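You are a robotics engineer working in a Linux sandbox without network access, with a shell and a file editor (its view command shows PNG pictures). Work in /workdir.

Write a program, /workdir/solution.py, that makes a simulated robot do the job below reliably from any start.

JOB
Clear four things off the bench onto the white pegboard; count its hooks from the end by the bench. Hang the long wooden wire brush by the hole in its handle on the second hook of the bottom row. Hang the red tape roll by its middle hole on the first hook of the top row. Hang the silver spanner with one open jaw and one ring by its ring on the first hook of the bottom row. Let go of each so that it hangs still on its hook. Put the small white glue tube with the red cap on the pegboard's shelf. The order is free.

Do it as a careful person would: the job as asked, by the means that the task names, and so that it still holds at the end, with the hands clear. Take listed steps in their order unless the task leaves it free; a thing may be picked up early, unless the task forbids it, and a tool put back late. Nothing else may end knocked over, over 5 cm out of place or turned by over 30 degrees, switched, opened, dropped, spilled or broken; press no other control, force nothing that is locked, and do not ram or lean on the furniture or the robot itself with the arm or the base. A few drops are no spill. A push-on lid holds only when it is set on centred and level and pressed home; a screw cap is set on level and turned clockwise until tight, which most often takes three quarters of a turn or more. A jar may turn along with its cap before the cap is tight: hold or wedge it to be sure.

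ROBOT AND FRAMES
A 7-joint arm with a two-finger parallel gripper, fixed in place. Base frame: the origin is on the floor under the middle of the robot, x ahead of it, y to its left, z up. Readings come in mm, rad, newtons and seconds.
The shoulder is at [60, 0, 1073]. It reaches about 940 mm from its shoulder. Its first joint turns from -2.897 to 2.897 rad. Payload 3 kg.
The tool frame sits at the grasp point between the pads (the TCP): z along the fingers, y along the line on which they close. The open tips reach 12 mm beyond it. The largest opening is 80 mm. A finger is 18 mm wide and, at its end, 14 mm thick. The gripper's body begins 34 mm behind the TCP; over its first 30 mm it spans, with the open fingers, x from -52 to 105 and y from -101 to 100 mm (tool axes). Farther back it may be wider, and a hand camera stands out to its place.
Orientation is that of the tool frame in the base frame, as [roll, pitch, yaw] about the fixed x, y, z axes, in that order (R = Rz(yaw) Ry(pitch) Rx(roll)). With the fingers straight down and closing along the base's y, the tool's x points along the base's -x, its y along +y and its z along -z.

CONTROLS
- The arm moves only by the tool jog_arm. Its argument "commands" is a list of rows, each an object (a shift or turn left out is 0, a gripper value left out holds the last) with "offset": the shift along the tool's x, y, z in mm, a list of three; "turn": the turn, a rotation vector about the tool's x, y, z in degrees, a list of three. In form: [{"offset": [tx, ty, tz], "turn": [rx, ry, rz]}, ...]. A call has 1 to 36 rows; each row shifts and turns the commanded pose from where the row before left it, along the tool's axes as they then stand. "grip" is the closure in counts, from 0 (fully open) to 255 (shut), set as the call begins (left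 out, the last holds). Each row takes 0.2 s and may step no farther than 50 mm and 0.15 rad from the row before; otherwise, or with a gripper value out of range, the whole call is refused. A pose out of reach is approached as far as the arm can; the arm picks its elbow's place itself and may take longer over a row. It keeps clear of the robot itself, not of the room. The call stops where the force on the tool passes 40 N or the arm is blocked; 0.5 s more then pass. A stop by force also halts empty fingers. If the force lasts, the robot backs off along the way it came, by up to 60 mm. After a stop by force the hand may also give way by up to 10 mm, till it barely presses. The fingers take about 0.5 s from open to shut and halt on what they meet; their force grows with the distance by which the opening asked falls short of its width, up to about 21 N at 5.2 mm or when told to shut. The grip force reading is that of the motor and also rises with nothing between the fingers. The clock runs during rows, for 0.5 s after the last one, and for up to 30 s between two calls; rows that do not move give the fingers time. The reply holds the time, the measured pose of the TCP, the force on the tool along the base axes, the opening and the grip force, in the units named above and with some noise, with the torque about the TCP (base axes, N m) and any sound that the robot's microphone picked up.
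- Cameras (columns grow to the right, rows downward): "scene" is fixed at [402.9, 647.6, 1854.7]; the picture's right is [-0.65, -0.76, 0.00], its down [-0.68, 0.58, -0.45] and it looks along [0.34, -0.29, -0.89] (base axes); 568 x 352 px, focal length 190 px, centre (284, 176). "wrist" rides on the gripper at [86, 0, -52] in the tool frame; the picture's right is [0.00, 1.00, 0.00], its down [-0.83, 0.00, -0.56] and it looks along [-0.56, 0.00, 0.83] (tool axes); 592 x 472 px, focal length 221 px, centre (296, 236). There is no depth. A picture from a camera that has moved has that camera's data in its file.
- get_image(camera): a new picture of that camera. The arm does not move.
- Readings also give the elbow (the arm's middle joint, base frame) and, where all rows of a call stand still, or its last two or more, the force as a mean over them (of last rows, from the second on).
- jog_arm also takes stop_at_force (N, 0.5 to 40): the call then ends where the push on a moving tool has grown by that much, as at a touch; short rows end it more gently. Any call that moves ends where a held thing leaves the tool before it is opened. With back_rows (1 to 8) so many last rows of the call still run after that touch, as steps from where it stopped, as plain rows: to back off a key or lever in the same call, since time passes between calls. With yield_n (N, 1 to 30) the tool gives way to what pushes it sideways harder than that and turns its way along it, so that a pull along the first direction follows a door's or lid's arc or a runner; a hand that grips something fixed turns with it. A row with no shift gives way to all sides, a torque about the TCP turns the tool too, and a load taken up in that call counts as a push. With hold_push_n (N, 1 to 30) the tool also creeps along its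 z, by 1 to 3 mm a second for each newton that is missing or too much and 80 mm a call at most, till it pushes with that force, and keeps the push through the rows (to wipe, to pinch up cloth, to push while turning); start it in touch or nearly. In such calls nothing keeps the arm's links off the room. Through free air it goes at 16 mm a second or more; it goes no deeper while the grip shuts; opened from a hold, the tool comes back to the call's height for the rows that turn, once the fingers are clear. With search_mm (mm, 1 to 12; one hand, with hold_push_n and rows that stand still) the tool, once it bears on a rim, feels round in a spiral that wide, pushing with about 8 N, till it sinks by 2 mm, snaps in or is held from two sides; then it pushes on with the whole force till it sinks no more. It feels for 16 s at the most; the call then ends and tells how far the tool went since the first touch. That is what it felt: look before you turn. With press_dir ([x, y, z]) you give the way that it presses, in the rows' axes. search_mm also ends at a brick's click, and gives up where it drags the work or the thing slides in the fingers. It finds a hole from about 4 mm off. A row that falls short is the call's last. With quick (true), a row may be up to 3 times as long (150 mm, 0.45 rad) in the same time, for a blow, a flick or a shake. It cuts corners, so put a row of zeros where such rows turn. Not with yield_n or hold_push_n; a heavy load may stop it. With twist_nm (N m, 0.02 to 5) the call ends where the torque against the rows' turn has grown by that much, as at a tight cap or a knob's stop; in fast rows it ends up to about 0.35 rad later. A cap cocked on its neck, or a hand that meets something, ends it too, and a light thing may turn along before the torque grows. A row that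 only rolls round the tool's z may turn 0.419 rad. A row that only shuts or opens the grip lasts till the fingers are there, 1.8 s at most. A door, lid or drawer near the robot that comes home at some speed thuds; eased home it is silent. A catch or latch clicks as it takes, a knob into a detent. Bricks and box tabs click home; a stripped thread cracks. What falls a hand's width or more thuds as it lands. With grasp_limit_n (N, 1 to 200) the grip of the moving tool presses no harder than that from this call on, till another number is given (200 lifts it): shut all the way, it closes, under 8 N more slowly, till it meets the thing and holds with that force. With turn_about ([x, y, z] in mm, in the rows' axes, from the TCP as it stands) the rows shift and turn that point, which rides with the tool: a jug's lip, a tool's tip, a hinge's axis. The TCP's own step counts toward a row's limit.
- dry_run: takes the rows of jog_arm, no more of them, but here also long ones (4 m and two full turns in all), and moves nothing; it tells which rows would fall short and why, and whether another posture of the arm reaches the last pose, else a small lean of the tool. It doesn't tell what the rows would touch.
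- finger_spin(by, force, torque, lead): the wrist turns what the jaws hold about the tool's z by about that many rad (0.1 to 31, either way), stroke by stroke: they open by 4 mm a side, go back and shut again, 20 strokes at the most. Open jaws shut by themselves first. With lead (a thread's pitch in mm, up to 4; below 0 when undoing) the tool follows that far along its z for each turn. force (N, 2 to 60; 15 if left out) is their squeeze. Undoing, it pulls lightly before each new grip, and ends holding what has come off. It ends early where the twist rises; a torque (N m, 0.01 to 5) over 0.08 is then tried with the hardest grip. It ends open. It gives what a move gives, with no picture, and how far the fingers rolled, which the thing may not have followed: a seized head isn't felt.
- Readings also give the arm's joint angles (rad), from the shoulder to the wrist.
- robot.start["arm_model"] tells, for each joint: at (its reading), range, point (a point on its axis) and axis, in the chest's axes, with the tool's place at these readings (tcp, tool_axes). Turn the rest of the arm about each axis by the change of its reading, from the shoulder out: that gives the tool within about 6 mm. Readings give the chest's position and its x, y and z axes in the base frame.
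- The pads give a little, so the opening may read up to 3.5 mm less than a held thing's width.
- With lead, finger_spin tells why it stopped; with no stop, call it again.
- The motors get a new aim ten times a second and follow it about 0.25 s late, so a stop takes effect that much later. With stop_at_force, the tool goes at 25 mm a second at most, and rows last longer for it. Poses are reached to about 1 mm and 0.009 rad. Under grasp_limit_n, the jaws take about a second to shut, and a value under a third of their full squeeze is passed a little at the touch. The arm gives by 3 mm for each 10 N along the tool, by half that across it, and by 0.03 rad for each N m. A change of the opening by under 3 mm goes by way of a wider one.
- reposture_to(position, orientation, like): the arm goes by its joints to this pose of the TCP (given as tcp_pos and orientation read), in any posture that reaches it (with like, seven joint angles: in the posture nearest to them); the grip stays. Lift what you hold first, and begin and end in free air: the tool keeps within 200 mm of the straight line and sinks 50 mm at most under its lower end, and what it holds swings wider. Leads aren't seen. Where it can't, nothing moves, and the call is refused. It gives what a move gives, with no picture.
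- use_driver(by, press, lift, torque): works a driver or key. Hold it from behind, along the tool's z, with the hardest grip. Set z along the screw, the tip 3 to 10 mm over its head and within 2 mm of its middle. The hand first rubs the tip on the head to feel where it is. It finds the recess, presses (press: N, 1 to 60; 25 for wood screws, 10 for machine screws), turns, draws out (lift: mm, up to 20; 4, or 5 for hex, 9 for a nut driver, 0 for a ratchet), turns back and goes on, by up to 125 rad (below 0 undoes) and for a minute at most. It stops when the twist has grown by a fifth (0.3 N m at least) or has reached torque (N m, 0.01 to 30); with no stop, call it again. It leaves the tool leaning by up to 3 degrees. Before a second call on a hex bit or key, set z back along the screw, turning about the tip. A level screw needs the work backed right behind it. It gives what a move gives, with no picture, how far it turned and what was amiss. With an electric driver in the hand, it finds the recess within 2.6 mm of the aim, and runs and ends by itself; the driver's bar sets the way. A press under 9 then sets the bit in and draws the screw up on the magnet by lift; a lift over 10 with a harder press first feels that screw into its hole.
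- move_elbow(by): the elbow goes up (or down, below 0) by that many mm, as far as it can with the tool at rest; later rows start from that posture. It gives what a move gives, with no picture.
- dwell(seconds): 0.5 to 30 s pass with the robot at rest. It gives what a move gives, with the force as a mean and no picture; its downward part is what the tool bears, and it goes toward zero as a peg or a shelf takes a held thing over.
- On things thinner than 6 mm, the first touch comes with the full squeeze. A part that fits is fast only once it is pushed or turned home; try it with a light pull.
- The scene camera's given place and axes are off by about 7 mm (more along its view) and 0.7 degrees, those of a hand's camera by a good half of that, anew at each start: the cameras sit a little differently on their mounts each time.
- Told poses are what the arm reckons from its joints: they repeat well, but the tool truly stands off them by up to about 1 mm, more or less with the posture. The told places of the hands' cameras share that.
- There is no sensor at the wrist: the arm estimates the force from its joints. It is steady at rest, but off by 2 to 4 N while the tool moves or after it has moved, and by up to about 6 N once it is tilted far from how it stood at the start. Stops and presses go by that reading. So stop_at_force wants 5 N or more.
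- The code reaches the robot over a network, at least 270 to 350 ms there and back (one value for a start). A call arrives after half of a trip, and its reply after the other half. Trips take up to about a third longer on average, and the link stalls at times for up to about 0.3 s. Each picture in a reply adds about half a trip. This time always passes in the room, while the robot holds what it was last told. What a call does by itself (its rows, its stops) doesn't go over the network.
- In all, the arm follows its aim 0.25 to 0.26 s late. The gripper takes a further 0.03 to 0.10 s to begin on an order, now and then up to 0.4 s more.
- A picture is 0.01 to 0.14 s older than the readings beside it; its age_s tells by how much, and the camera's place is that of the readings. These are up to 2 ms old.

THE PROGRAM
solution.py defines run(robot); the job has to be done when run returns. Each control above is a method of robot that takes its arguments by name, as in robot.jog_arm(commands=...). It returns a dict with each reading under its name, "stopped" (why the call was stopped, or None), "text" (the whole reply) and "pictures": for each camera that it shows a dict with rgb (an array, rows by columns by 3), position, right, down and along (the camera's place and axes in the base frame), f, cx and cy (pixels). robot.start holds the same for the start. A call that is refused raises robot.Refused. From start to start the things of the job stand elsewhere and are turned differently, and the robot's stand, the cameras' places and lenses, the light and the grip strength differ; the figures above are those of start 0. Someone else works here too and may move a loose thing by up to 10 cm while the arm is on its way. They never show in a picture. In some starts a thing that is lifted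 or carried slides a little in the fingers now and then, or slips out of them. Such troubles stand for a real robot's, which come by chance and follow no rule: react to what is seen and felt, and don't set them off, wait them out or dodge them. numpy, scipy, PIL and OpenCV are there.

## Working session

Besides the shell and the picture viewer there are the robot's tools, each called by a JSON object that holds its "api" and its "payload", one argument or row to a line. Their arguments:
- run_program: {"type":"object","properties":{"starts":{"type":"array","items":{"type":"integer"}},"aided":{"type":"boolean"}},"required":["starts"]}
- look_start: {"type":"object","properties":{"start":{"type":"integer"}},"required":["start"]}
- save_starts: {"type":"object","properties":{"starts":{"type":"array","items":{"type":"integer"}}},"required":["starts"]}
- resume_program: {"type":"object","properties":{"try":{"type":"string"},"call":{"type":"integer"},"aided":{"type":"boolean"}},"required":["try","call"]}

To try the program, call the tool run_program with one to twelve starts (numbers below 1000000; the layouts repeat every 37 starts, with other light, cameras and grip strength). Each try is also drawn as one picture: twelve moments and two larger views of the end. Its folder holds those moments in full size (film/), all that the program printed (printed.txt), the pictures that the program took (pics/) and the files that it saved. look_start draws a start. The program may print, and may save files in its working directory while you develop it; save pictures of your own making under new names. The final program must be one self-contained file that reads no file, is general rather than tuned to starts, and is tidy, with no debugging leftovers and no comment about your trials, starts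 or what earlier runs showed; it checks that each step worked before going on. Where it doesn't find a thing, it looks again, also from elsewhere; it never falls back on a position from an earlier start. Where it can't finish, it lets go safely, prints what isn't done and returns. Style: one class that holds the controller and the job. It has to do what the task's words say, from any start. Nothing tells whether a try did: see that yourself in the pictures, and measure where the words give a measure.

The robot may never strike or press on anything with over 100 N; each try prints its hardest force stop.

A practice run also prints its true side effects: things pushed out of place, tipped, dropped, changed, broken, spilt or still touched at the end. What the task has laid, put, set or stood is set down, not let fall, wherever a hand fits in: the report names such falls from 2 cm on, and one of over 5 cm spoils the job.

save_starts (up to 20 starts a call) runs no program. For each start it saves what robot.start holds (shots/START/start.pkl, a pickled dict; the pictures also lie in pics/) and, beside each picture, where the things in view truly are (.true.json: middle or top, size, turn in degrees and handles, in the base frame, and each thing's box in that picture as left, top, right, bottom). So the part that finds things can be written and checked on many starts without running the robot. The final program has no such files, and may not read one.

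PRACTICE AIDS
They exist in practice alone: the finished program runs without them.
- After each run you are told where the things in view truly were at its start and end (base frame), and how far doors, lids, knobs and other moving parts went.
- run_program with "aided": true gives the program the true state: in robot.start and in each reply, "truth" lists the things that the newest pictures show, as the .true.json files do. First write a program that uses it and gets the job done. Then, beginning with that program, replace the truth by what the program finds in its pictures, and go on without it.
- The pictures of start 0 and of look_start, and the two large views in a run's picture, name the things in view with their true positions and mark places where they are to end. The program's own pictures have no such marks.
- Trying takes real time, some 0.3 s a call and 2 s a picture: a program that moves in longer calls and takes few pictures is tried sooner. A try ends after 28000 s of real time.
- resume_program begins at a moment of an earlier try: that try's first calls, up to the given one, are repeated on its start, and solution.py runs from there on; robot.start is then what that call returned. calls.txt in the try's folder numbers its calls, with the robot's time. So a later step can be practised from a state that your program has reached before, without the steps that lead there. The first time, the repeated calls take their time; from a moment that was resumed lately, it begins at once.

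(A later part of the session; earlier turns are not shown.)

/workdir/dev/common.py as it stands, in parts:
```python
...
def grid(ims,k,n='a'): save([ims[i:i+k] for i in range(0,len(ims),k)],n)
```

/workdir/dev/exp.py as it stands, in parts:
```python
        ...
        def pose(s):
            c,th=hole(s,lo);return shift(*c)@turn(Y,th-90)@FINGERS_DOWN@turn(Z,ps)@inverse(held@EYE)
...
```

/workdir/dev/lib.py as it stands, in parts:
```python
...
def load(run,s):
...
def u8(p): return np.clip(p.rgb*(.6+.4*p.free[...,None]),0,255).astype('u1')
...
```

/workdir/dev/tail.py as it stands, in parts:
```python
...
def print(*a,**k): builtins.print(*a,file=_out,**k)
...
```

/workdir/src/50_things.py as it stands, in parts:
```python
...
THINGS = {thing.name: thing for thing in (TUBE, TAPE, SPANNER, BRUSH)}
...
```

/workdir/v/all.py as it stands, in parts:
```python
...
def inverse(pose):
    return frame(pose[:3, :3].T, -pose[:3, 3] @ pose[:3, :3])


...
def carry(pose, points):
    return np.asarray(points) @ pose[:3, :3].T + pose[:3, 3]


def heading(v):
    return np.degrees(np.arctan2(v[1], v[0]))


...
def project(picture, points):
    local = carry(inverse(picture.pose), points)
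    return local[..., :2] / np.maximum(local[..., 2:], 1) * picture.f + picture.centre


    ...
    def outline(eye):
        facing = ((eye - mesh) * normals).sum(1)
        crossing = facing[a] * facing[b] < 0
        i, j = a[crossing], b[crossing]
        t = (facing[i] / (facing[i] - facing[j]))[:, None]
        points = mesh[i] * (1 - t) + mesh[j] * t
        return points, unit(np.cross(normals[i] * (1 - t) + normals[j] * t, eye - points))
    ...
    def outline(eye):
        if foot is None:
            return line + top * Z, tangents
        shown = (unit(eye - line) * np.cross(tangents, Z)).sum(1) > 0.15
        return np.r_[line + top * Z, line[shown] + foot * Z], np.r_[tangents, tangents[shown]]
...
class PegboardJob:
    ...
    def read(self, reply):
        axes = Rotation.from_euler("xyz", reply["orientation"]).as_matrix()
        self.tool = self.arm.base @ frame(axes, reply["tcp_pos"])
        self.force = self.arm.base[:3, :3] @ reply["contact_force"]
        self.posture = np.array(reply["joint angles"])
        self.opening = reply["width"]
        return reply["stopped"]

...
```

```bash
cd /workdir && cat src/50_things.py src/60_control.py
```

```text
# ---------------------------------------------------------------- the things

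# rods: the room that it takes up; strokes: its look from above, by colour; level: the height of that look;
# width: its size between the fingers; tips: how far over the bench the fingertips take it;
# hole: the frame of its hole, z through it; play: how far it sinks from the end of its way till it bears;
# grips: the grips that suit its place on the board, best first.
Thing = namedtuple("Thing", "name outline rods strokes level width tips hole play grips")
# x: where along the thing; yaw: 0 has the camera towards its hole or cap; lean: above 0 lifts the camera;
# skew: how far the closing fingers have to swing the thing round.
Grip = namedtuple("Grip", "x yaw lean skew", defaults=[0])

BRUSH = Thing(
    "wire brush", joined(brush_wood(), wall(arc(123.6, 0, 4.25, 360, 0), 40)),
    rods=[((-118, 0, 19), (-15, 0, 19), 19), ((-15, 0, 29), (124, 0, 31), 12)],
    strokes={"pale": [((-120, 0), (-12, 0), 14), ((-12, 0), (70, 0), 9), ((70, 0), (124, 0), 11)]},
    level=33, width=30, tips=12, hole=shift(123.6, 0, 33) @ FINGERS_DOWN, play=1,
    grips=[Grip(-33, 0, lean) for lean in (0, 8, -6)])
SPANNER = Thing(
    "spanner", spanner_shape(),
    rods=[((-65, 0, 0), (80, 0, 1), 8), ((-72, 0, -3), (-72, 0, -3), 16)],
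    strokes={"grey": [((-62, 0), (64, 0), 6)] + [stroke for y in (-1, 1) for stroke in (
        ((-80, 10 * y), (-56, 5 * y), 4), ((70, 7 * y), (82, 7 * y), 2))]},
    level=5, width=12, tips=0, hole=shift(75.6, 0, 4.5) @ FINGERS_DOWN, play=5,
    grips=[Grip(x, 0, lean) for lean in (-8, 0, 10) for x in (-3, 14, -22)])
TAPE = Thing(
    "tape roll", tape_shape(),
    rods=[((0, 0, 0), (0, 0, 0), 31)],
    strokes={"red": [(a, b, 3) for a, b in zip(arc(0, 0, 24), arc(0, 0, 24)[1:])]},
    level=16, width=55, tips=2, hole=shift(0, 0, 9) @ FINGERS_DOWN, play=7,
    grips=[Grip(0, yaw, lean) for lean in (0, -15, 15) for yaw in range(0, 360, 30)])
TUBE = Thing(
    "glue tube", tube_shape(),
    rods=[((-26, 0, 0), (27, 0, 9), 11)],
    strokes={"grey": [((-26, 0), (12, 0), 9)], "red": [((28, 0), (29, 0), 7)]},
    level=8, width=19, tips=1.5, hole=None, play=16,
    grips=[Grip(9, yaw, lean) for lean in (-15, -25) for yaw in (0, 180)])

THINGS = {thing.name: thing for thing in (TUBE, TAPE, SPANNER, BRUSH)}

# The tool's x, y and yaw for the pictures of the bench, and for a second look.
BENCH_VIEWS = [[(-190, 250, -90), (-410, 250, -90), (-630, 250, -90)],
               [(-780, 330, -70), (-530, 330, -110), (-330, 260, -150), (-170, 160, -110)]]
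PLAN_STEP = 2
PLAN = np.stack(np.meshgrid(np.arange(-1000, 30, PLAN_STEP), np.arange(40, 600, PLAN_STEP), BENCH_TOP), -1)[:, :, 0]
BARE_BENCH = (BENCH[0], (BENCH[1][0], 476, BENCH_TOP))
LYING = (30, 30, 0.01, 1e-4, 1e-4, 0.3)         # how freely the pose of a lying thing is fitted


def colour_maps(pictures, level):
    """The bench as from straight above: for each colour, 1 where it shows, -1 where it doesn't and 0 where unknown."""
    totals, weights = np.zeros((2, 3, *PLAN.shape[:2]), np.float32)
    for picture in pictures:
        points, eye = PLAN + level * Z, picture.pose[:3, 3]
        pixels = project(picture, points)
        behind = eye + (points - eye) * (eye[2] - BENCH_TOP) / (eye[2] - BENCH_TOP - level)
        seen = in_view(picture, pixels)
        bench = seen & (box_distance(behind - 5 * Z, *BARE_BENCH) < -4)
        if bench.sum() < 500:
            continue
        shade = np.log(sample(picture.rgb, pixels) + 10)
        tint = shade - np.median(shade[bench], axis=0)
        red = np.clip((tint[..., 0] - tint[..., 1] - 0.15) / 0.2, 0, 1)
        coolness = tint[..., 2] - tint[..., 0]
        ground = cv2.medianBlur(np.clip(128 + 200 * tint[..., 1] * bench, 0, 255).astype(np.uint8), 51)
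        pale = np.clip((tint[..., 1] - (ground / 200 - 0.64) - 0.04) / 0.12, 0, 1)
        pale *= np.clip((0.4 - coolness) / 0.15, 0, 1)
        weight = np.array([seen, bench, seen]) * unit(eye - points)[..., 2] ** 6
        totals += weight * (2 * np.array([red, np.clip((coolness - 0.12) / 0.2, 0, 1), pale]) - 1)
        weights += weight
    return dict(zip(("red", "grey", "pale"), totals / (weights + 1e-4)))


def match_map(thing, maps, yaw):
    """Up to 1, how well the thing, turned by yaw, matches the colour maps at each place."""
    half, matches = int(max(norm(np.array(rod[:2])).max() + rod[2] for rod in thing.rods) / PLAN_STEP) + 8, []
    for colour, strokes in thing.strokes.items():
        inside = np.zeros((2 * half + 1, 2 * half + 1), np.uint8)
        for a, b, radius in strokes:
            ends = (np.array([a, b]) @ turn(Z, yaw)[:2, :2].T / PLAN_STEP + half).round().astype(int)
            cv2.line(inside, *ends.tolist(), 1, max(1, int(2 * radius / PLAN_STEP) - 1))
        away = cv2.distanceTransform(1 - inside, cv2.DIST_L2, 3)
        around = (away > 1.5) & (away < 5.5)
        stencil = inside / inside.sum() - around / around.sum()
        matches.append(cv2.filter2D(maps[colour], -1, stencil.astype(np.float32) / 2, borderType=cv2.BORDER_CONSTANT))
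    return np.min(matches, axis=0) * (box_distance(PLAN, *BARE_BENCH) < 10)


def spot(thing, pictures):
    """The pose of a thing on the bench, or None if the pictures don't show it."""
    maps, peaks = colour_maps(pictures, thing.level), []
    for yaw in range(0, 360, 4):
        match = match_map(thing, maps, yaw)
        peaks.append((match.max(), shift(*PLAN.reshape(-1, 3)[match.argmax()]) @ turn(Z, yaw)))
    best = max(peaks, key=itemgetter(0))
    turned_round = max((peak for peak in peaks if peak[1][:3, 0] @ best[1][:3, 0] < -0.98), key=itemgetter(0))
    rim = carry(best[1], thing.outline(1e4 * Z)[0])
    picture = max(pictures, key=lambda p: in_view(p, project(p, rim)[None])[0] @ unit(p.pose[:3, 3] - rim)[:, 2])
    fits = [(match, *best_fit(picture, thing.outline, [pose @ shift(x) for x in (0, -8, 8)], LYING, (4, 3, 2, 1.5, 1.5)))
            for match, pose in (best, turned_round)]
    match, pose, share = max(fits, key=lambda fit: 3 * fit[0] + fit[2])
    if DEBUG: print(thing.name, *(f"{f[0]:.2f}/{f[2]:.2f}" for f in fits), end=" ")
    return pose if match > 0.5 else None


def grip_pose(thing, grip):
    """The tool in the thing's frame."""
    lean = np.radians(grip.lean)
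    height = thing.tips + 12.3 * np.cos(lean) + 9 * abs(np.sin(lean))
    return shift(grip.x, 0, height) @ turn(Z, grip.yaw + grip.skew) @ FINGERS_DOWN @ turn(Y, grip.lean)


def grip_opening(thing, grip):
    skew = np.radians(abs(grip.skew))
    return min(80, thing.width / np.cos(skew) + 18 * np.tan(skew) + 18)


# A way lists the poses of a thing from free air to just over its place on the board.

def threading_way(thing, prong, past_bend, steepest, flattest, roll):
    """The hole slides down the prong's tip, tilts round the bend and goes on along the shank."""
    way = []
    for run in (-24, -10, -3, 5, 12, 15, 17, 19, 21, 23, 26, TIP_LENGTH + past_bend):
        before, here, after = on_prongs(prong, [run - 7, run, run + 7])
        dip = np.clip(-heading((after - before)[::2]), flattest, steepest)
        way.append(shift(*(before + 2 * here + after) / 4) @ facing(dip, roll) @ inverse(thing.hole))
    return [shift(-70) @ way[0]] + way


def ways_to_board(thing, prong, held):
    """The ways that a thing can take to its place, best first."""
    if thing is BRUSH:
        return [threading_way(thing, prong, 12, 62, 22, roll) for roll in (0, -12, 12, -25)]
    if thing is SPANNER:
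        return [threading_way(thing, prong, 16, 45, dip, roll) for dip, roll in ((4, 0), (12, 0), (20, 0), (20, -15))]
    if thing is TAPE:
        tip = on_prongs(prong, [0])[0]
        square = inverse(thing.hole) @ turn(Z, -heading(held[0]))
        return [[shift(*tip) @ shift(x, 0, z) @ facing(0, roll) @ square
                 for x, z in ((-90, -9), (-25, -9), (2, -9), (22, -18), (31, -28))] for roll in (0, 180, 90, -90)]
    return [[shift(x - 50, -450, SHELF_TOP + z) @ turn(Z, yaw) for x, z in ((-130, 70), (0, 45), (0, 16))]
            for yaw in (0, 180)]


# ---------------------------------------------------------------- the controller and the job

HOVER = shift(z=90)


class Setback(Exception):
    """A step that didn't work."""


class PegboardJob:
    def __init__(self, robot):
        self.robot = robot
        self.random = np.random.default_rng(0)
        self.arm = arm_from(robot.start)
        self.read(robot.start)
        self.mount = inverse(self.tool) @ told_pose(robot.start["pictures"]["wrist"])
        self.boxes, self.rods = [], []              # the furniture
        self.prongs = {}                            # by thing: the prong that it belongs on
        self.lying = {}                             # by thing: its pose on the bench
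        self.placed = {}                            # by thing: its pose on the board
        self.thing, self.held = None, None          # what the fingers hold, and its pose in the tool frame

    # ------------------------------------------------------------ moving

    def read(self, reply):
        axes = Rotation.from_euler("xyz", reply["orientation"]).as_matrix()
        self.tool = self.arm.base @ frame(axes, reply["tcp_pos"])
        self.force = self.arm.base[:3, :3] @ reply["contact_force"]
        self.posture = np.array(reply["joint angles"])
        self.opening = reply["width"]
        return reply["stopped"]

    def jog(self, *poses, step=25, angle=0.1, **options):
        """Moves the tool in straight legs through the poses. Gives why it was stopped, or None."""
        path = [self.tool] + subdivide(self.tool, poses, step, angle)
        rows = [{"offset": leg[:3].tolist(), "turn": np.degrees(leg[3:]).tolist()}
                for leg in map(between, path, path[1:])]
        for first in range(0, len(rows), 36):
            stopped = self.read(self.robot.jog_arm(commands=rows[first:first + 36], **options))
            if stopped:
                return stopped
        return None

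    def move(self, *poses, **options):
        """A jog that has to arrive."""
        stopped = self.jog(*poses, **options)
        if stopped or norm(between(self.tool, poses[-1])[:3]) > 8:
            raise Setback(stopped or "the arm fell short")

    def set_opening(self, opening):
        grip = int(np.clip(round(255 * (1 - opening / 80)), 0, 255))
        self.read(self.robot.jog_arm(commands=[{"offset": [0, 0, 0]}] * 4, grip=grip))

    def gap(self, spheres, rods=(), but=None):
        """The gaps between sets of spheres and the room. For the hand at work on a thing, name it as but:
        that leaves out the thing and what it may rest on."""
        boxes = self.boxes + ([] if but else [BENCH, SHELF])
        things = [rod for name, pose in {**self.lying, **self.placed}.items() if THINGS[name] is not but
                  for rod in carry_rods(pose, THINGS[name].rods)]
        return clearance(spheres, boxes, [*self.rods, *things, *rods])

    def hand_gap(self, thing, opening, *poses):
        """The smallest gap that the hand has on straight legs through the poses while at work on a thing."""
        poses = [poses[0], *subdivide(poses[0], poses[1:], 15, 0.15)]
        body, fingers = (carry_beads(poses, beads(rods)) for rods in (HAND_RODS, finger_rods(opening)))
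        return min(self.gap(np.hstack([body, fingers]), but=thing).min(), clearance(body, [BENCH, SHELF]).min())

    def posture_for(self, *poses, least_ease=0.1):
        """The best posture in which to begin straight legs through the poses, or None."""
        seeds = self.random.uniform(*self.arm.limits.T, (150, 7))
        seeds[:, 3], seeds[0] = 2, self.posture
        postures, there = reach(self.arm, seeds, poses[0], 30)
        first, ease = postures, there.astype(float)
        for pose in subdivide(poses[0], poses, 40, 0.15):
            first, postures, ease = (kept[ease > least_ease] for kept in (first, postures, ease))
            if not len(first):
                return None
            postures, there = reach(self.arm, postures, pose, 4)
            ease = np.min([ease * there, joint_slack(self.arm, postures) / 0.4,
                           self.gap(link_beads(self.arm, postures)) / 70], axis=0)
        elbow = (link_moves(self.arm, first)[:, 3] @ np.r_[self.arm.points[3], 1])[:, 2]
        merit = np.where(ease > least_ease, ease + elbow / 1000 - 0.08 * norm(first - self.posture), -np.inf)
        return first[merit.argmax()] if ease.max() > least_ease else None

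    def route_gaps(self, routes):
        """The smallest gaps to the room and to the robot's own trunk all along routes in joint space."""
        postures = np.linspace(routes[:, :-1], routes[:, 1:], 12, axis=2).reshape(-1, 7)
        links = link_beads(self.arm, postures)
        load = carry_rods(self.held, self.thing.rods) if self.thing else []
        hand = carry_beads(tool_poses(self.arm, postures), beads(HAND_RODS + finger_rods(self.opening) + load))
        shoulder = carry(self.arm.base, self.arm.points[1])
        trunk = [(shoulder - 300 * Z, shoulder, 100)]
        upper_arm = (norm(hand[:, :, None, :3] - links[:, None, :3, :3]) - hand[..., 3:] - 60).min((1, 2))
        return np.min([self.gap(links), self.gap(hand, rods=trunk), upper_arm], axis=0).reshape(len(routes), -1)

    def route_to(self, posture, detour):
        """Postures that lead clear of everything to the given one; the straight way unless a detour is asked."""
        routes = np.linspace(self.posture, posture, 4)[None]
        for spread in (0.5, 0.5, 0.4, 0.3, 0.3, 0.2, 0.2, 0.1, 0):
            gaps = self.route_gaps(routes)
            wanted = min(45, 0.8 * gaps[0, 0], 0.8 * gaps[0, -1])
            cost = (np.diff(routes, axis=1) ** 2).sum((1, 2)) + (np.maximum(60 - gaps, 0) ** 2).mean(1) / 20
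            best = (cost + np.maximum(wanted - gaps.min(1), 0)).argmin()
            route, gap = routes[best], gaps[best].min()
            if gap >= wanted and (len(routes) > 1 or not detour):
                return route[1:] if len(routes) > 1 else route[3:]
            routes = np.tile(route, (30, 1, 1))
            nudges = self.random.normal(size=(30, 1, 7)) + 0.5 * self.random.normal(size=(30, 2, 7))
            nudges[0] *= detour
            routes[:, 1:3] = np.clip(route[1:3] + spread * nudges, *(self.arm.limits + (0.1, -0.1)).T)
        if gap < min(12, wanted - 3):
            raise Setback("there is no clear way for the arm")
        return route[1:]

    def travel(self, pose, posture=None):
        """Takes the tool to a pose by the arm's joints."""
        posture = self.posture_for(pose) if posture is None else posture
        if posture is None:
            raise Setback("a pose is out of reach")
        for attempt in range(5):
            route = [self.posture, *self.route_to(posture, detour=attempt > 0)]
            route = np.concatenate([np.linspace(a, b, int(norm(b - a) / 1.5) + 2)[1:] for a, b in zip(route, route[1:])])
            try:
                for like, stop in zip(route, inverse(self.arm.base) @ [*tool_poses(self.arm, route)[:-1], pose]):
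                    stopped = self.read(self.robot.reposture_to(
                        position=stop[:3, 3].tolist(), orientation=roll_pitch_yaw(stop).tolist(), like=like.tolist()))
                    if stopped:
                        raise Setback(stopped)
                self.read(self.robot.dwell(seconds=0.5))
                return
            except self.robot.Refused:
                continue
        raise Setback("the arm found no way")

    # ------------------------------------------------------------ looking

    def look(self):
        """A picture from the wrist camera, with the fingers and the palm masked out."""
        shot = self.robot.get_image(camera="wrist")["pictures"]["wrist"]
        free = np.pad(np.ones(np.subtract(shot["rgb"].shape[:2], 6), np.uint8), 3)
        picture = Picture(blur(shot["rgb"], 0.7), self.mount, shot["f"],
                          np.array([shot["cx"], shot["cy"]]) - 0.5, free)
        finger = ((11, -2, 14), (11, 17, 14), (13, -2, -40), (13, 30, -40), (13, 30, -22))
        for side in (-1, 1):
            corners = [(face * x, side * (self.opening / 2 + y), z) for face in (-1, 1) for x, y, z in finger]
            cv2.fillConvexPoly(free, cv2.convexHull(project(picture, corners).astype(np.int32)), 0)
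        free[int(project(picture, (19, 0, -32))[1]):] = 0
        return picture._replace(pose=self.tool @ picture.pose)

    def find_board(self):
        """Draws the hand back over the shoulder and pans till the pegboard is in view."""
        shoulder = self.arm.points[1]
        self.jog(shift(-100) @ self.tool)
        for pan in (-15, -55, 25, 65, -95):
            self.jog(shift(*shoulder) @ turn(Z, pan) @ shift(300, 0, 420) @ facing(40, 180), step=40, angle=0.14)
            placing = rough_board(self.look())
            if placing is not None:
                return placing
        raise Setback("the pegboard is not in view")

    def enter_room(self, placing):
        base = base_in_room(placing)
        self.tool = base @ inverse(self.arm.base) @ self.tool
        self.arm = self.arm._replace(base=base)
        self.boxes, self.rods = FIXED_BOXES + [HOOK_SPACE], MAGNIFIER_RODS + carry_rods(base, STAND_RODS)

    def measure_board(self):
        """Looks at the board from several sides: that places it, calibrates the camera and shows the hooks."""
        placing, pictures = self.find_board(), []
        for aside in (0, 50, -50):
            self.enter_room(placing)
            for y, z, yaw, dip, roll in BOARD_VIEWS:
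                with suppress(Setback):
                    self.travel(shift(-190, y + aside, z) @ turn(Z, yaw) @ facing(dip, roll))
                    picture = self.look()
                    pictures.append(picture._replace(pose=inverse(self.arm.base) @ picture.pose))
            placing, error, misfit = calibrate(pictures, placing)
            self.enter_room(placing)
            bottom, top = find_hooks([p._replace(pose=self.arm.base @ p.pose @ error) for p in pictures], placing[3])
            if DEBUG: print("board", placing, between(np.eye(4), error), misfit, np.array(sum(bottom + top, [])).ravel())
            if misfit < 0.5 and len(bottom) >= 2 and top:
                self.mount, self.boxes = self.mount @ error, FIXED_BOXES
                self.prongs = {SPANNER.name: bottom[0][0], BRUSH.name: bottom[1][0], TAPE.name: top[0][0]}
                for prong in sum(bottom + top, []):
                    tip, bend, root = on_prongs(prong, [0, TIP_LENGTH, TIP_LENGTH + prong.length])
                    self.rods += [(tip, bend, PRONG_RADIUS), (bend, root, PRONG_RADIUS)]
                return
        raise Setback("the hooks could not be made out")

    def survey(self, things):
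        """Finds the things on the bench; looks from more places for those that don't show."""
        self.lying = {}
        for views in BENCH_VIEWS:
            pictures = []
            for x, y, yaw in views:
                with suppress(Setback):
                    self.travel(shift(x, y, BENCH_TOP + 290) @ turn(Z, yaw) @ FINGERS_DOWN)
                    pictures.append(self.look())
            found = {thing.name: spot(thing, pictures) for thing in things if thing.name not in self.lying}
            self.lying.update({name: pose for name, pose in found.items() if pose is not None})
            if len(self.lying) == len(things):
                return
```

```bash
cd /workdir && cat src/70_job.py dev/tail.py dev/lib.py dev/mk.sh
```

```text
    # ------------------------------------------------------------ picking up

    def grip_posture(self, thing, place, grip):
        """The posture from which the hand can go down to a grip on a thing that lies at a place, or None."""
        pose = place @ grip_pose(thing, grip)
        if self.hand_gap(thing, grip_opening(thing, grip), HOVER @ pose, pose) < 4:
            return None
        return self.posture_for(HOVER @ pose, pose)

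    def plan_way(self, thing, held):
        """A way to the board that is open to a thing held like that, and the posture to begin it in; or None."""
        for ease, way in product((0.5, 0.1), ways_to_board(thing, self.prongs.get(thing.name), held)):
            poses = way @ inverse(held)
            if self.hand_gap(thing, thing.width + 16, *poses) > 2:
                posture = self.posture_for(*poses, shift(z=-thing.play) @ poses[-1], least_ease=ease)
                if posture is not None:
                    return way, posture
        return None

    def final_grip(self, thing, place):
        """A grip in which a thing can be taken from a place and brought to the board, or None."""
        def crampedness(grip):
            return max(0, 15 - self.hand_gap(thing, grip_opening(thing, grip), place @ grip_pose(thing, grip))) // 6

        for grip in sorted(thing.grips, key=crampedness):
            if (self.grip_posture(thing, place, grip) is not None
                    and self.plan_way(thing, inverse(grip_pose(thing, grip)))):
                return grip
        return None

    def plan_slide(self, thing):
        """For a thing that lies awkwardly: any grip on it, and a better place to slide it to; or None."""
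        place, body = self.lying[thing.name], beads(thing.rods)
        grips = [Grip(thing.grips[0].x + x * body[:, 0].max(), yaw, lean, skew) for x, yaw, lean, skew in product(
            (0, -0.25, 0.25, -0.45, 0.55), {grip.yaw for grip in thing.grips} | {180}, (0, -15, -28, 20, 35),
            (0, -25, 25, -42, 42, -55, 55) if thing is not TAPE else (0,))]
        grips.sort(key=lambda grip: abs(grip.x - thing.grips[0].x) / 3 + abs(grip.lean) / 2 + abs(grip.skew))
        spots = [(shift(x - place[0, 3], y - place[1, 3]) @ place @ turn(Z, yaw), abs(yaw))
                 for x, y, yaw in product(range(-640, -150, 60), range(190, 400, 50), range(-120, 121, 30))]
        spots.sort(key=lambda spot: norm((spot[0] - place)[:3, 3]) + spot[1])
        spots = (goal for goal, _ in spots if self.gap(carry_beads([goal], body), but=thing)[0] > 25
                 and carry(goal, body[:, :3])[:, 1].min() > BENCH[0][1])
        goals = list(islice((goal for goal in spots if all(
            self.final_grip(thing, goal @ turn(Z, slack)) for slack in (-12, 12))), 6))
        for grip in islice((grip for grip in grips if self.grip_posture(thing, place, grip) is not None), 12):
            swung = place @ grip_pose(thing, grip) @ inverse(grip_pose(thing, grip._replace(skew=0)))
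            for goal in goals:
                gaps = self.gap(carry_beads([place, *subdivide(place, [swung, goal], 15, 0.1)], body), but=thing)
                start, end = np.array([swung, goal]) @ grip_pose(thing, grip._replace(skew=0))
                if gaps.min() < min(4, gaps[0] - 1) or self.hand_gap(thing, thing.width, start, end, HOVER @ end) < 3:
                    continue
                posture = self.posture_for(HOVER @ start, start, end, HOVER @ end)
                if posture is not None:
                    return grip, posture, goal
        return None

    def take(self, thing, grip, posture):
        """Goes over a thing, sees that it still lies there, and shuts the fingers on it."""
        place = self.lying[thing.name]
        self.set_opening(grip_opening(thing, grip))
        self.travel(HOVER @ place @ grip_pose(thing, grip), posture)
        picture = self.look()
        seen, share = best_fit(picture, thing.outline, [place @ shift(x) for x in (0, -5, 5)], LYING, (8, 5, 3, 2, 1.5))
        if DEBUG: print("still", round(share, 2), between(place, seen)[:2], end=" ")
        if thing is not BRUSH or share < 0.5:
            seen = spot(thing, [picture])
        if seen is None:
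            raise Setback(f"the {thing.name} is not where it was")
        if thing is TAPE:
            seen = frame(place[:3, :3], seen[:3, 3])
        self.lying[thing.name], pose, change = seen, seen @ grip_pose(thing, grip), between(place, seen)
        if DEBUG: print("take", grip, change, posture)
        if (norm(change[:3]) > 25 or norm(change[3:]) > 0.2
                or self.hand_gap(thing, self.opening, self.tool, pose) < 1):
            raise Setback(f"the {thing.name} lies otherwise than it did")
        self.move(shift(z=thing.level + 12) @ pose, step=15)
        if thing.tips:
            self.jog(pose, step=4, stop_at_force=9)
        else:
            self.jog(shift(z=-4) @ pose, step=1.5, stop_at_force=7)
        if DEBUG: print("down", between(pose, self.tool), self.force)
        if self.tool[2, 3] > pose[2, 3] + 3:
            self.jog(HOVER @ pose)
            raise Setback(f"the fingers met something on their way down to the {thing.name}")
        self.set_opening(0)
        if DEBUG: print("shut", self.opening)
        if abs(self.opening - thing.width) > 6 + abs(grip.skew) / 10:
            self.set_opening(grip_opening(thing, grip))
            self.jog(HOVER @ pose)
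            raise Setback(f"the fingers missed the {thing.name}")
        del self.lying[thing.name]
        self.thing = thing
        self.held = inverse(shift(z=self.tool[2, 3] - pose[2, 3]) @ grip_pose(thing, grip._replace(skew=0)))

    def let_go(self):
        self.set_opening(self.opening + 16)
        self.thing = None

    def slide(self, thing, grip, posture, goal):
        self.take(thing, grip, posture)
        end = goal @ inverse(self.held)
        self.move(shift(z=4) @ self.tool, shift(z=4) @ end, step=10, angle=0.08)
        self.jog(shift(z=-3) @ end, step=1.5, stop_at_force=7)
        self.let_go()
        self.move(HOVER @ end, step=15)

    # ------------------------------------------------------------ hanging up

    def check_hold(self, searching=False):
        """Sees how the thing sits in the fingers now."""
        if self.opening < self.thing.width / 2:
            raise Setback(f"the {self.thing.name} slipped out of the fingers")
        if self.thing is TUBE:      # the fingers hide all of it but its end
            return
        picture = self.look()._replace(pose=self.mount)
        slips = product((0, -10, 10), (0, 8), (0, -12, 12)) if searching else [(0, 0, 0)]
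        held, share = best_fit(picture, self.thing.outline, [shift(x, 0, z) @ turn(Y, tilt) @ self.held for x, z, tilt in slips],
                               (6, 0.5, 3, 0.02, 0.2, 0.02), (12, 8, 5, 3, 2, 1.5, 1.5), self.held)
        if DEBUG: print("hold", between(self.held, held), round(share, 2), self.force, joint_slack(self.arm, self.posture[None]))
        if share > 0.45:
            self.held = held
        elif not searching:
            self.check_hold(searching=True)

    def deliver(self, thing):
        """Brings the held thing to its place on the board and lets go once it bears there."""
        way, posture = self.plan_way(thing, self.held)
        self.travel(way[0] @ inverse(self.held), posture)
        self.check_hold(searching=True)
        self.move(way[1] @ inverse(self.held), step=12)
        for pose in way[1:]:
            self.check_hold()
            self.move(pose @ inverse(self.held), step=4, angle=0.04)
        self.check_hold()
        down = -Z if thing is TUBE or thing is TAPE else -way[-1][:3, 0]
        start = self.tool
        stopped = self.jog(shift(*(thing.play + 7) * down) @ self.tool, step=1, stop_at_force=6)
        if DEBUG: print("touch", bool(stopped), between(start, self.tool), self.force)
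        self.check_hold()
        self.placed[thing.name] = self.tool @ self.held
        if DEBUG: print("sunk", between(way[-1], self.placed[thing.name]))
        self.let_go()
        self.move(self.tool @ shift(z=-35), shift(-90) @ self.tool @ shift(z=-35), step=10)
        self.look()

    def run(self):
        self.measure_board()
        for _ in range(10):
            left = [thing for thing in THINGS.values() if thing.name not in self.placed]
            if not left:
                break
            try:
                self.survey(left)
                thing = left[0]
                place = self.lying[thing.name]
                grip = self.final_grip(thing, place)
                if grip is None:
                    self.slide(thing, *self.plan_slide(thing))
                    continue
                self.take(thing, grip, self.grip_posture(thing, place, grip))
                self.move(HOVER @ self.tool, step=12)
                self.deliver(thing)
            except Setback as setback:
                print(setback)
                self.let_go()


np.set_printoptions(suppress=True,precision=2,linewidth=190)
import pickle,io,traceback,builtins
DEBUG=1
_out=io.StringIO()
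def print(*a,**k): builtins.print(*a,file=_out,**k)
class Spy:
    def __init__(s,r): s.r=r;s.start=r.start;s.Refused=r.Refused;s.n=-1;s.last={};s.t=0
    def __getattr__(s,name):
        def f(**k):
            s.n+=1
            try: o=getattr(s.r,name)(**k)
            except s.Refused as e: print(f'[{s.n}] refused',name,e);raise
            s.last=o;s.t=o.get('time_s',s.t)
            if o.get('stopped') and 'as much as' not in o['stopped']: print(f'[{s.n}] !! STOP',name,o['stopped'])
            for l in o['text'].split('\n'):
                if 'sound' in l or 'heard' in l: print(f'[{s.n}] !!',l)
            return o
        return f
class Dev(PegboardJob):
    log=[]
    def look(s):
        p=super().look();s.log.append(dict(tool=inverse(s.arm.base)@s.tool,q=s.posture,opening=s.opening,held=s.held,thing=s.thing and s.thing.name,truth=s.robot.last.get('truth'),call=s.robot.n,why=traceback.extract_stack()[-2].name))
        print(f'<{len(s.log)-1}@{s.robot.n}>',end=' ');return p
def run(robot):
    j=Dev(Spy(robot))
    try: j.run()
    except Exception: print('!!',traceback.format_exc()[-600:])
    pickle.dump(dict(log=j.log,mount=j.mount,base=j.arm.base,placed=j.placed,prongs={k:tuple(v) for k,v in j.prongs.items()}),open('log.pkl','wb'))
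    open('out.txt','w').write(_out.getvalue())
import os;os.environ['OMP_NUM_THREADS']=os.environ['OPENBLAS_NUM_THREADS']='1'
import sys,glob;sys.path.insert(0,'/workdir/dev')
from common import *
_src=''.join(open(f).read() for f in sorted(glob.glob('/workdir/src/[1-8]*.py')));open('/workdir/v/all.py','w').write(_src);exec(compile(_src,'/workdir/v/all.py','exec'))
np.set_printoptions(suppress=True,precision=2,linewidth=190)
def true_base(s):
    R,t=room(s);return shift(-759.6,-194.2,0)@inverse(frame(R,t))
def load(run,s):
    d=f'/workdir/runs/{run:03d}_start{s}';L=pickle.load(open(d+'/log.pkl','rb'))
    fs=sorted(glob.glob(d+'/pics/*wrist.png'),key=lambda f:int(f.split('/')[-1].split('_')[0]));fs=fs[len(fs)-len(L['log']):]
    class R: pass
    def pic(k):
        j=PegboardJob.__new__(PegboardJob);j.robot=R();o=L['log'][k];j.mount=L['mount'];j.mount_error=np.eye(4);j.arm=Arm(L['base'],0,0,0,0,0);C=o['tool']@L['mount'];j.opening=o['opening']
        m=dict(f=221,cx=296,cy=236,right=C[:3,0],down=C[:3,1],along=C[:3,2],position=C[:3,3])
        j.robot.get_image=lambda camera:dict(pictures=dict(wrist=dict(rgb=np.array(Image.open(fs[k]).convert('RGB')),**m)))
        return j.look()
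    L['pic']=pic;L['n']=len(fs);L['fs']=fs;return L
NAMES=dict(brush=('wire brush',20),spanner=('spanner',4),tape=('insulating tape roll',9),tube=('glue tube',6))
def true_pose(s,n):
    t=truth(s%37)[NAMES[n][0]];return true_base(s)@shift(*t['centre'][:2],820)@turn(Z,t['yaw']+180*(n!='tube'))
def u8(p): return np.clip(p.rgb*(.6+.4*p.free[...,None]),0,255).astype('u1')
TH=dict(brush=BRUSH,spanner=SPANNER,tape=TAPE,tube=TUBE);DEBUG=0
def draw(p,th,pose,sc=3,pad=15):
    px=project(p,carry(pose,th.outline(carry(inverse(pose),p.pose[:3,3]))[0]));k=(px>0).all(1)&(px<(592,472)).all(1)
    if not k.any(): return np.zeros((9,9,3),'u1')
    px=px[k];lo=np.maximum(px.min(0)-pad,0).astype(int);hi=(px.max(0)+pad).astype(int)
    im=cv2.resize(u8(p)[lo[1]:hi[1],lo[0]:hi[0]],None,fx=sc,fy=sc,interpolation=cv2.INTER_CUBIC)
    for q in px: cv2.circle(im,tuple(((q-lo+.5)*sc).astype(int)),0 if sc<3 else 1,(0,255,0),-1)
    return im
def offline(s):
    class R: pass
    r=R();r.start=start(s);j=PegboardJob(r);B=true_base(s);j.enter_room([B[0,3],B[1,3],heading(B[:3,0])]);j.boxes=FIXED_BOXES
    P=[Prong(-65.1,1297,50.3),Prong(-87.3,1297,50.3),Prong(-330.2,1297,75.6),Prong(-76.2,1500.2,85.5),Prong(-254,1500.2,85.5)]
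    j.prongs={SPANNER.name:P[0],BRUSH.name:P[2],TAPE.name:P[3]}
    for p in P:
        a,b,c=on_prongs(p,[0,TIP_LENGTH,TIP_LENGTH+p.length]);j.rods+=[(a,b,2.2),(b,c,2.2)]
    j.lying={TH[n].name:true_pose(s,n) for n in TH}
    return j
#!/bin/bash
cd /workdir; cat src/[1-8]*.py "$@" > solution.py; python -c "import ast;ast.parse(open('/workdir/solution.py').read())"
```

```bash
cd /workdir && cat dev/common.py dev/sheet.py dev/t9.py && ls runs | tail -8 && cat runs/017_start26/out.txt | cut -c1-220 | tail -70
```

```text
import pickle,json,numpy as np,cv2
from PIL import Image
def truth(s):
    return {x['name']:x for x in json.load(open(f'/workdir/shots/{s}/pics/000_scene.true.json'))['things']}
def start(s): return pickle.load(open(f'/workdir/shots/{s}/start.pkl','rb'))
def Rz(a):
    c,s=np.cos(a),np.sin(a); return np.array([[c,-s,0],[s,c,0],[0,0,1.]])
def room(s):
    "base = R@room+t ; room = base frame of start 0"
    t=truth(s%37); sh=t['pegboard shelf']; R=Rz(np.radians(sh['yaw']+90))
    return R, np.array(sh['top'])-R@np.array([710,-250,1108.])
def rect(cam,o,eu,ev,ur,vr,s,grid=10):
    c,C,im=cam[:3]
    u=np.arange(ur[0],ur[1],1/s);v=np.arange(vr[0],vr[1],1/s)[::-1]
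    P=np.array(o)+u[None,:,None]*np.array(eu)+v[:,None,None]*np.array(ev)
    q=(P-c)@C; m=(q[...,:2]/q[...,2:]*221+[295.5,235.5]).astype('f4')
    out=cv2.remap(im,m[...,0],m[...,1],cv2.INTER_CUBIC)
    if grid:
        o2=out.copy()
        for a in range(int(np.ceil(ur[0]/grid))*grid,int(ur[1]),grid):
            k=int(round((a-u[0])*s));cv2.line(o2,(k,0),(k,9999),(0,255,255));cv2.putText(out,str(a),(k,10),0,.35,(255,255,0));cv2.putText(o2,str(a),(k,10),0,.35,(255,255,0))
        for a in range(int(np.ceil(vr[0]/grid))*grid,int(vr[1]),grid):
            k=int(round((v[0]-a)*s));cv2.line(o2,(0,k),(9999,k),(0,255,255));cv2.putText(out,str(a),(0,k),0,.35,(255,255,0));cv2.putText(o2,str(a),(0,k),0,.35,(255,255,0))
        out=cv2.addWeighted(out,.7,o2,.3,0)
    return out
def tri(cams,obs):
    A=np.zeros((3,3));b=np.zeros(3);Ls=[]
    for k,px in obs.items():
        c,C=cams[k][:2];d=C@np.r_[(np.array(px)-[295.5,235.5])/221,1];d/=np.linalg.norm(d);M=np.eye(3)-np.outer(d,d);A+=M;b+=M@c;Ls.append((M,c))
    p=np.linalg.solve(A,b);return p.round(1),[round(float(np.linalg.norm(M@(p-c))),1) for M,c in Ls]
def save(rows,n='a'):
    if isinstance(rows,np.ndarray): rows=[[rows]]
    rows=[np.hstack([np.pad(i,((0,max(j.shape[0] for j in r)-i.shape[0]),(0,0),(0,0))) for i in r]) for r in rows];w=max(r.shape[1] for r in rows)
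    Image.fromarray(np.vstack([np.pad(r,((0,0),(0,w-r.shape[1]),(0,0))) for r in rows])).save(f'/workdir/v/{n}.png')
def grid(ims,k,n='a'): save([ims[i:i+k] for i in range(0,len(ims),k)],n)
import sys;sys.path.insert(0,'/workdir/dev')
from common import *
import glob
d=glob.glob(f'/workdir/runs/{int(sys.argv[1]):03d}_*')[0]
fs=sorted(glob.glob(d+'/pics/*.png'),key=lambda f:int(f.split('/')[-1].split('_')[0]))
sel=eval('np.arange(len(fs))['+sys.argv[2]+']');sc=float(sys.argv[3]) if len(sys.argv)>3 else .6
crop=eval(sys.argv[4]) if len(sys.argv)>4 else None
ims=[]
for k in sel:
    im=np.array(Image.open(fs[k]).convert('RGB'))
    if crop: im=im[crop[1]:crop[3],crop[0]:crop[2]]
    im=cv2.resize(im,None,fx=sc,fy=sc,interpolation=cv2.INTER_AREA if sc<1 else cv2.INTER_CUBIC);cv2.putText(im,f'{k}:'+fs[k].split('/')[-1][:4],(2,12),0,.45,(255,255,0));ims.append(im)
grid(ims,max(1,1500//ims[0].shape[1]));print(len(fs))
exec(open('/workdir/dev/lib.py').read())
import time
for s in eval(sys.argv[1]):
    j=offline(s);o=f'{s:2}';t=time.time()
    for n in ('tube','tape','spanner','brush'):
        th=TH[n];g=j.final_grip(th,j.lying[th.name])
        if g:
            h=inverse(grip_pose(th,g));w=j.plan_way(th,h)
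            k=[np.allclose(a[-1],w[0][-1]) for a in ways_to_board(th,j.prongs.get(th.name),h)].index(True) if w else None
            o+=f' | {g.x:3} {g.yaw:3} {g.lean:3} w{k}'
        else:
            r=j.plan_slide(th);o+=f' | SLIDE {np.round(r[0])} {between(j.lying[th.name],r[2])[[0,1,5]].round(1)}' if r else ' | NONE'
        del j.lying[th.name]
    print(o,round(time.time()-t),flush=True)
012_start24
012_start26
013_start0
014_start0
015_start0
016_start0
017_start1
017_start26
<26@153> hold [ 0.11  0.22 -0.07  0.    0.   -0.  ] 0.9 [-3.1 -1.6 -2.1] [0.9]
<27@155> hold [ 0.01  0.07 -0.01  0.   -0.   -0.  ] 0.9 [-1.5 -1.6 -1.5] [0.89]
<28@157> hold [ 0.03 -0.   -0.    0.   -0.   -0.  ] 0.92 [-0.1 -1.1 -3. ] [0.94]
<29@159> hold [ 0.03  0.03 -0.    0.   -0.   -0.  ] 0.88 [-1.8 -1.1 -1.1] [0.94]
<30@161> hold [ 0.02  0.04 -0.02 -0.    0.   -0.  ] 0.88 [-1.6 -0.7 -1.4] [0.92]
touch True [-7.59  0.86  1.81  0.   -0.    0.  ] [-1.3 -0.5 -1.2]
<31@163> hold [ 0.03 -0.06  0.01 -0.   -0.   -0.  ] 0.87 [-1.3 -0.5 -1.2] [0.9]
sunk [ 3.85  7.03  0.53 -0.   -0.    0.  ]
<32@166> <33@170> <34@173> <35@177> spanner 0.91/0.81 0.79/0.63 wire brush 0.75/0.82 0.63/0.50 <36@184> still 0.82 [-0.6 -0.3] spanner 0.88/0.82 0.74/0.57 take Grip(x=-3, yaw=0, lean=-8, skew=0) [-0.59 -0.3  -0.   -0.   
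down [-0.1   0.33 -0.05 -0.01 -0.    0.  ] [-0.7 -1.6  0.2]
shut 13.3
[189] !! STOP reposture_to the held thing left the tool; the commanded pose is now the measured one
[189] !! heard: thud
the held thing left the tool; the commanded pose is now the measured one
<37@194> <38@197> <39@200> spanner 0.91/0.77 0.82/0.60 wire brush 0.75/0.84 0.62/0.48 <40@205> still 0.77 [0.85 0.06] spanner 0.87/0.65 0.75/0.55 take Grip(x=-3, yaw=0, lean=-8, skew=0) [ 2.9   0.07  0.   -0.   -0.   -0.
down [ 0.02  0.98  0.13 -0.    0.   -0.  ] [-1.7 -1.1 -0.1]
shut 12.7
[209] !! STOP jog_arm stopped in row 8: the held thing left the tool; the commanded pose is now the measured one
stopped in row 8: the held thing left the tool; the commanded pose is now the measured one
<41@214> <42@217> <43@220> spanner 0.92/0.79 0.83/0.63 wire brush 0.76/0.81 0.64/0.49 <44@225> still 0.76 [-0.27 -0.53] spanner 0.86/0.75 0.76/0.53 take Grip(x=-3, yaw=0, lean=-8, skew=0) [-0.27 -0.45 -0.   -0.    0.    
down [ 1.   -0.16 -0.21 -0.   -0.   -0.01] [-1.1 -0.7 -0.4]
shut 12.7
[231] refused reposture_to it found no way there; nothing moved
[236] !! STOP reposture_to the held thing left the tool; the commanded pose is now the measured one
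[236] !! heard: thud
the held thing left the tool; the commanded pose is now the measured one
<45@240> <46@243> <47@247> spanner 0.59/0.78 0.51/0.45 wire brush 0.75/0.82 0.63/0.48 <48@252> still 0.7 [3.01 0.84] spanner 0.51/0.77 0.49/0.47 take Grip(x=-22, yaw=0, lean=10, skew=0) [5.5  0.94 0.   0.   0.   0.02] [ 
down [ 0.29 -0.19  0.03 -0.    0.   -0.  ] [-1.2 -0.7 -1.1]
shut 13.7
<49@261> hold [-2.72  1.   -8.42  0.    0.05 -0.01] 0.76 [-1.9 -1.2 -3.3] [0.33]
<50@263> hold [ 2.46 -0.12 -3.83 -0.    0.06 -0.01] 0.66 [-2.  -0.9 -2.3] [0.39]
<51@265> hold [ 0.6   0.04 -1.06 -0.   -0.01 -0.  ] 0.66 [-0.7 -0.6 -3.6] [0.35]
<52@267> hold [ 0.3  -0.   -0.19  0.    0.01 -0.  ] 0.65 [-1.9 -1.3 -2.4] [0.34]
<53@269> hold [-0.05  0.    0.05  0.   -0.    0.  ] 0.66 [-1.7 -1.7 -1.8] [0.32]
<54@271> hold [ 0.52 -0.05  0.25  0.   -0.01 -0.  ] 0.61 [-2.8 -3.4 -2.2] [0.31]
<55@273> hold [-1.61 -0.6   5.62 -0.    0.16  0.01] 0.45 [-0.9 -1.5 -2.6] [0.31]
<56@275> hold [-0.2  -0.27  4.22  0.    0.06  0.01] 0.51 [-1.1 -1.3 -4.1] [0.27]
<57@277> hold [ 3.74 -0.16  2.21  0.    0.08  0.  ] 0.53 [-1.2 -1.  -2.8] [0.28]
<58@279> hold [-8.14  0.13  1.15 -0.   -0.19 -0.01] 0.66 [-0.8 -1.9 -2.2] [0.28]
<59@281> hold [-5.96 -0.03  1.7  -0.01 -0.25  0.03] 0.73 [-3.1 -0.6 -1.9] [0.33]
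<60@283> hold [-0.75 -0.09  3.05  0.   -0.24 -0.  ] 0.61 [-2.3 -2.  -2.8] [0.39]
<61@285> hold [ 1.57 -0.18  3.02 -0.   -0.13  0.02] 0.54 [-3.7 -1.3 -2.8] [0.45]
<62@287> hold [-0.    0.2   0.68 -0.    0.04  0.01] 0.21 [-2.3 -1.2 -3.7] [0.49]
<63@288> hold [-5.29  0.01  1.66 -0.   -0.27  0.  ] 0.73 [-2.3 -1.2 -3.7] [0.49]
touch False [-11.94   0.07   2.69  -0.    -0.     0.  ] [-1.9 -0.8 -2.6]
<64@290> hold [-0.39 -0.17 -2.7   0.01 -0.03 -0.  ] 0.63 [-1.9 -0.8 -2.6] [0.48]
sunk [-17.9   -0.13  -0.48   0.    -0.29  -0.  ]
[291] !! heard: thud, thud, thud
<65@293> <66@297> <67@300> <68@304> wire brush 0.75/0.79 0.63/0.47 <69@309> still 0.88 [-0.71  0.04] take Grip(x=-33, yaw=0, lean=0, skew=0) [-0.71  0.04  0.    0.    0.    0.  ] [ 0.73 -0.13  0.86  2.57  0.16  0.66  0.9
down [-0.18  0.15  0.2   0.   -0.    0.  ] [-1.2 -1.2 -1.7]
shut 29.8
[316] refused reposture_to it found no way there; nothing moved
<70@322> hold [ 1.04 -0.03 -0.03  0.   -0.   -0.  ] 0.9 [-0.5 -0.7 -3.1] [0.23]
<71@324> hold [ 0.3  -0.05 -0.11 -0.   -0.    0.  ] 0.87 [-1.3 -0.2 -3.3] [0.43]
<72@326> hold [-0.04 -0.04 -0.01 -0.    0.    0.  ] 0.87 [-1.3 -1.2 -3.4] [0.44]
<73@328> hold [ 0.1  -0.05 -0.01 -0.   -0.    0.  ] 0.87 [-1.7 -1.  -2.4] [0.43]
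<74@330> hold [ 0.01 -0.05 -0.02 -0.   -0.    0.  ] 0.88 [-1.5 -0.9 -2.2] [0.41]
<75@332> hold [-0.58  0.07  0.15 -0.    0.01 -0.  ] 0.89 [-1.  -0.2 -2.6] [0.39]
<76@334> hold [-0.05  0.02 -0.01  0.   -0.    0.  ] 0.9 [-2.  -0.5 -3. ] [0.37]
<77@336> hold [ 0.38 -0.07 -0.14  0.   -0.    0.  ] 0.88 [-3.4  0.1 -2.6] [0.27]
<78@338> hold [-0.29 -0.05 -0.16 -0.    0.01 -0.  ] 0.9 [ 1.8 -1.4  1.3] [0.14]
<79@340> hold [-0.24  0.02 -0.14 -0.    0.01 -0.  ] 0.89 [ 5.3 -0.8  6.7] [0.03]
<80@342> hold [-0.79  0.01 -0.47  0.    0.01  0.  ] 0.87 [ 1.3 -3.3  5.1] [0.01]
<81@344> hold [-0.28 -0.03 -0.38  0.    0.01 -0.  ] 0.93 [ 0.  -2.4  4.8] [0.01]
<82@346> hold [ 0.25 -0.02  0.08  0.   -0.01  0.  ] 0.89 [ 0.9 -2.4  7.9] [0.01]
<83@348> hold [ 1.56 -0.02  1.17  0.   -0.04  0.  ] 0.91 [-2.4 -1.6  5.8] [0.02]
touch True [ 0.1   0.7  -0.04 -0.   -0.01 -0.  ] [-1.1 -0.2 -1.2]
<84@350> hold [ 0.19 -0.02  0.16 -0.   -0.   -0.  ] 0.88 [-1.1 -0.2 -1.2] [0.02]
sunk [ 0.18 -0.    1.51 -0.   -0.04 -0.  ]
<85@353> 
```

View /workdir/start0/pics/000_scene.png

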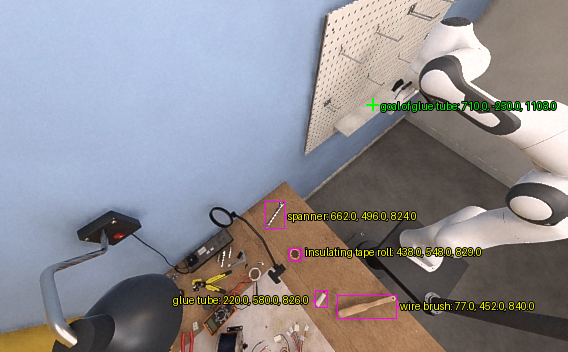

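```bash
cd /workdir && cat > dev/t11.py <<'E'
exec(open('/workdir/dev/lib.py').read())
L=load(int(sys.argv[1]),int(sys.argv[2]));ims=[]
for k in eval(sys.argv[3]):
    p=L['pic'](k);o=L['log'][k];o2=L['log'][min(k+1,L['n']-1)]
    im=u8(p).copy()
    if o['thing']:
        th=THINGS[o['thing']];pose=L['base']@o['tool']@o2['held']
        px=project(p,carry(pose,th.outline(carry(inverse(pose),p.pose[:3,3]))[0]))
        for q in px[::2]: cv2.circle(im,tuple(np.round(q).astype(int)),0,(0,255,0),-1)
        t=[x for x in (o['truth'] or []) if x['name']==th.name]
        if t: print(k,'true centre in tool',carry(inverse(o['tool']),t[0]['centre']),'fit',carry(o2['held'],(0,0,4)),'tilt',heading(o2['held'][::2,0]).round(1))
    im=im[20:400,170:420].copy();cv2.putText(im,str(k),(2,14),0,.5,(255,0,0));ims.append(im)
grid(ims,6)
E
python dev/t11.py 17 26 '[49,50,52,54,55,56,57,58,59,60,61,63]'
```

```text
Traceback (most recent call last):
  File "/workdir/dev/t11.py", line 4, in <module>
    p=L['pic'](k);o=L['log'][k];o2=L['log'][min(k+1,L['n']-1)]
  File "<string>", line 16, in pic
  File "/workdir/v/all.py", line 866, in look
    return picture._replace(pose=self.tool @ picture.pose)
                                 ^^^^^^^^^
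AttributeError: 'PegboardJob' object has no attribute 'tool'
```

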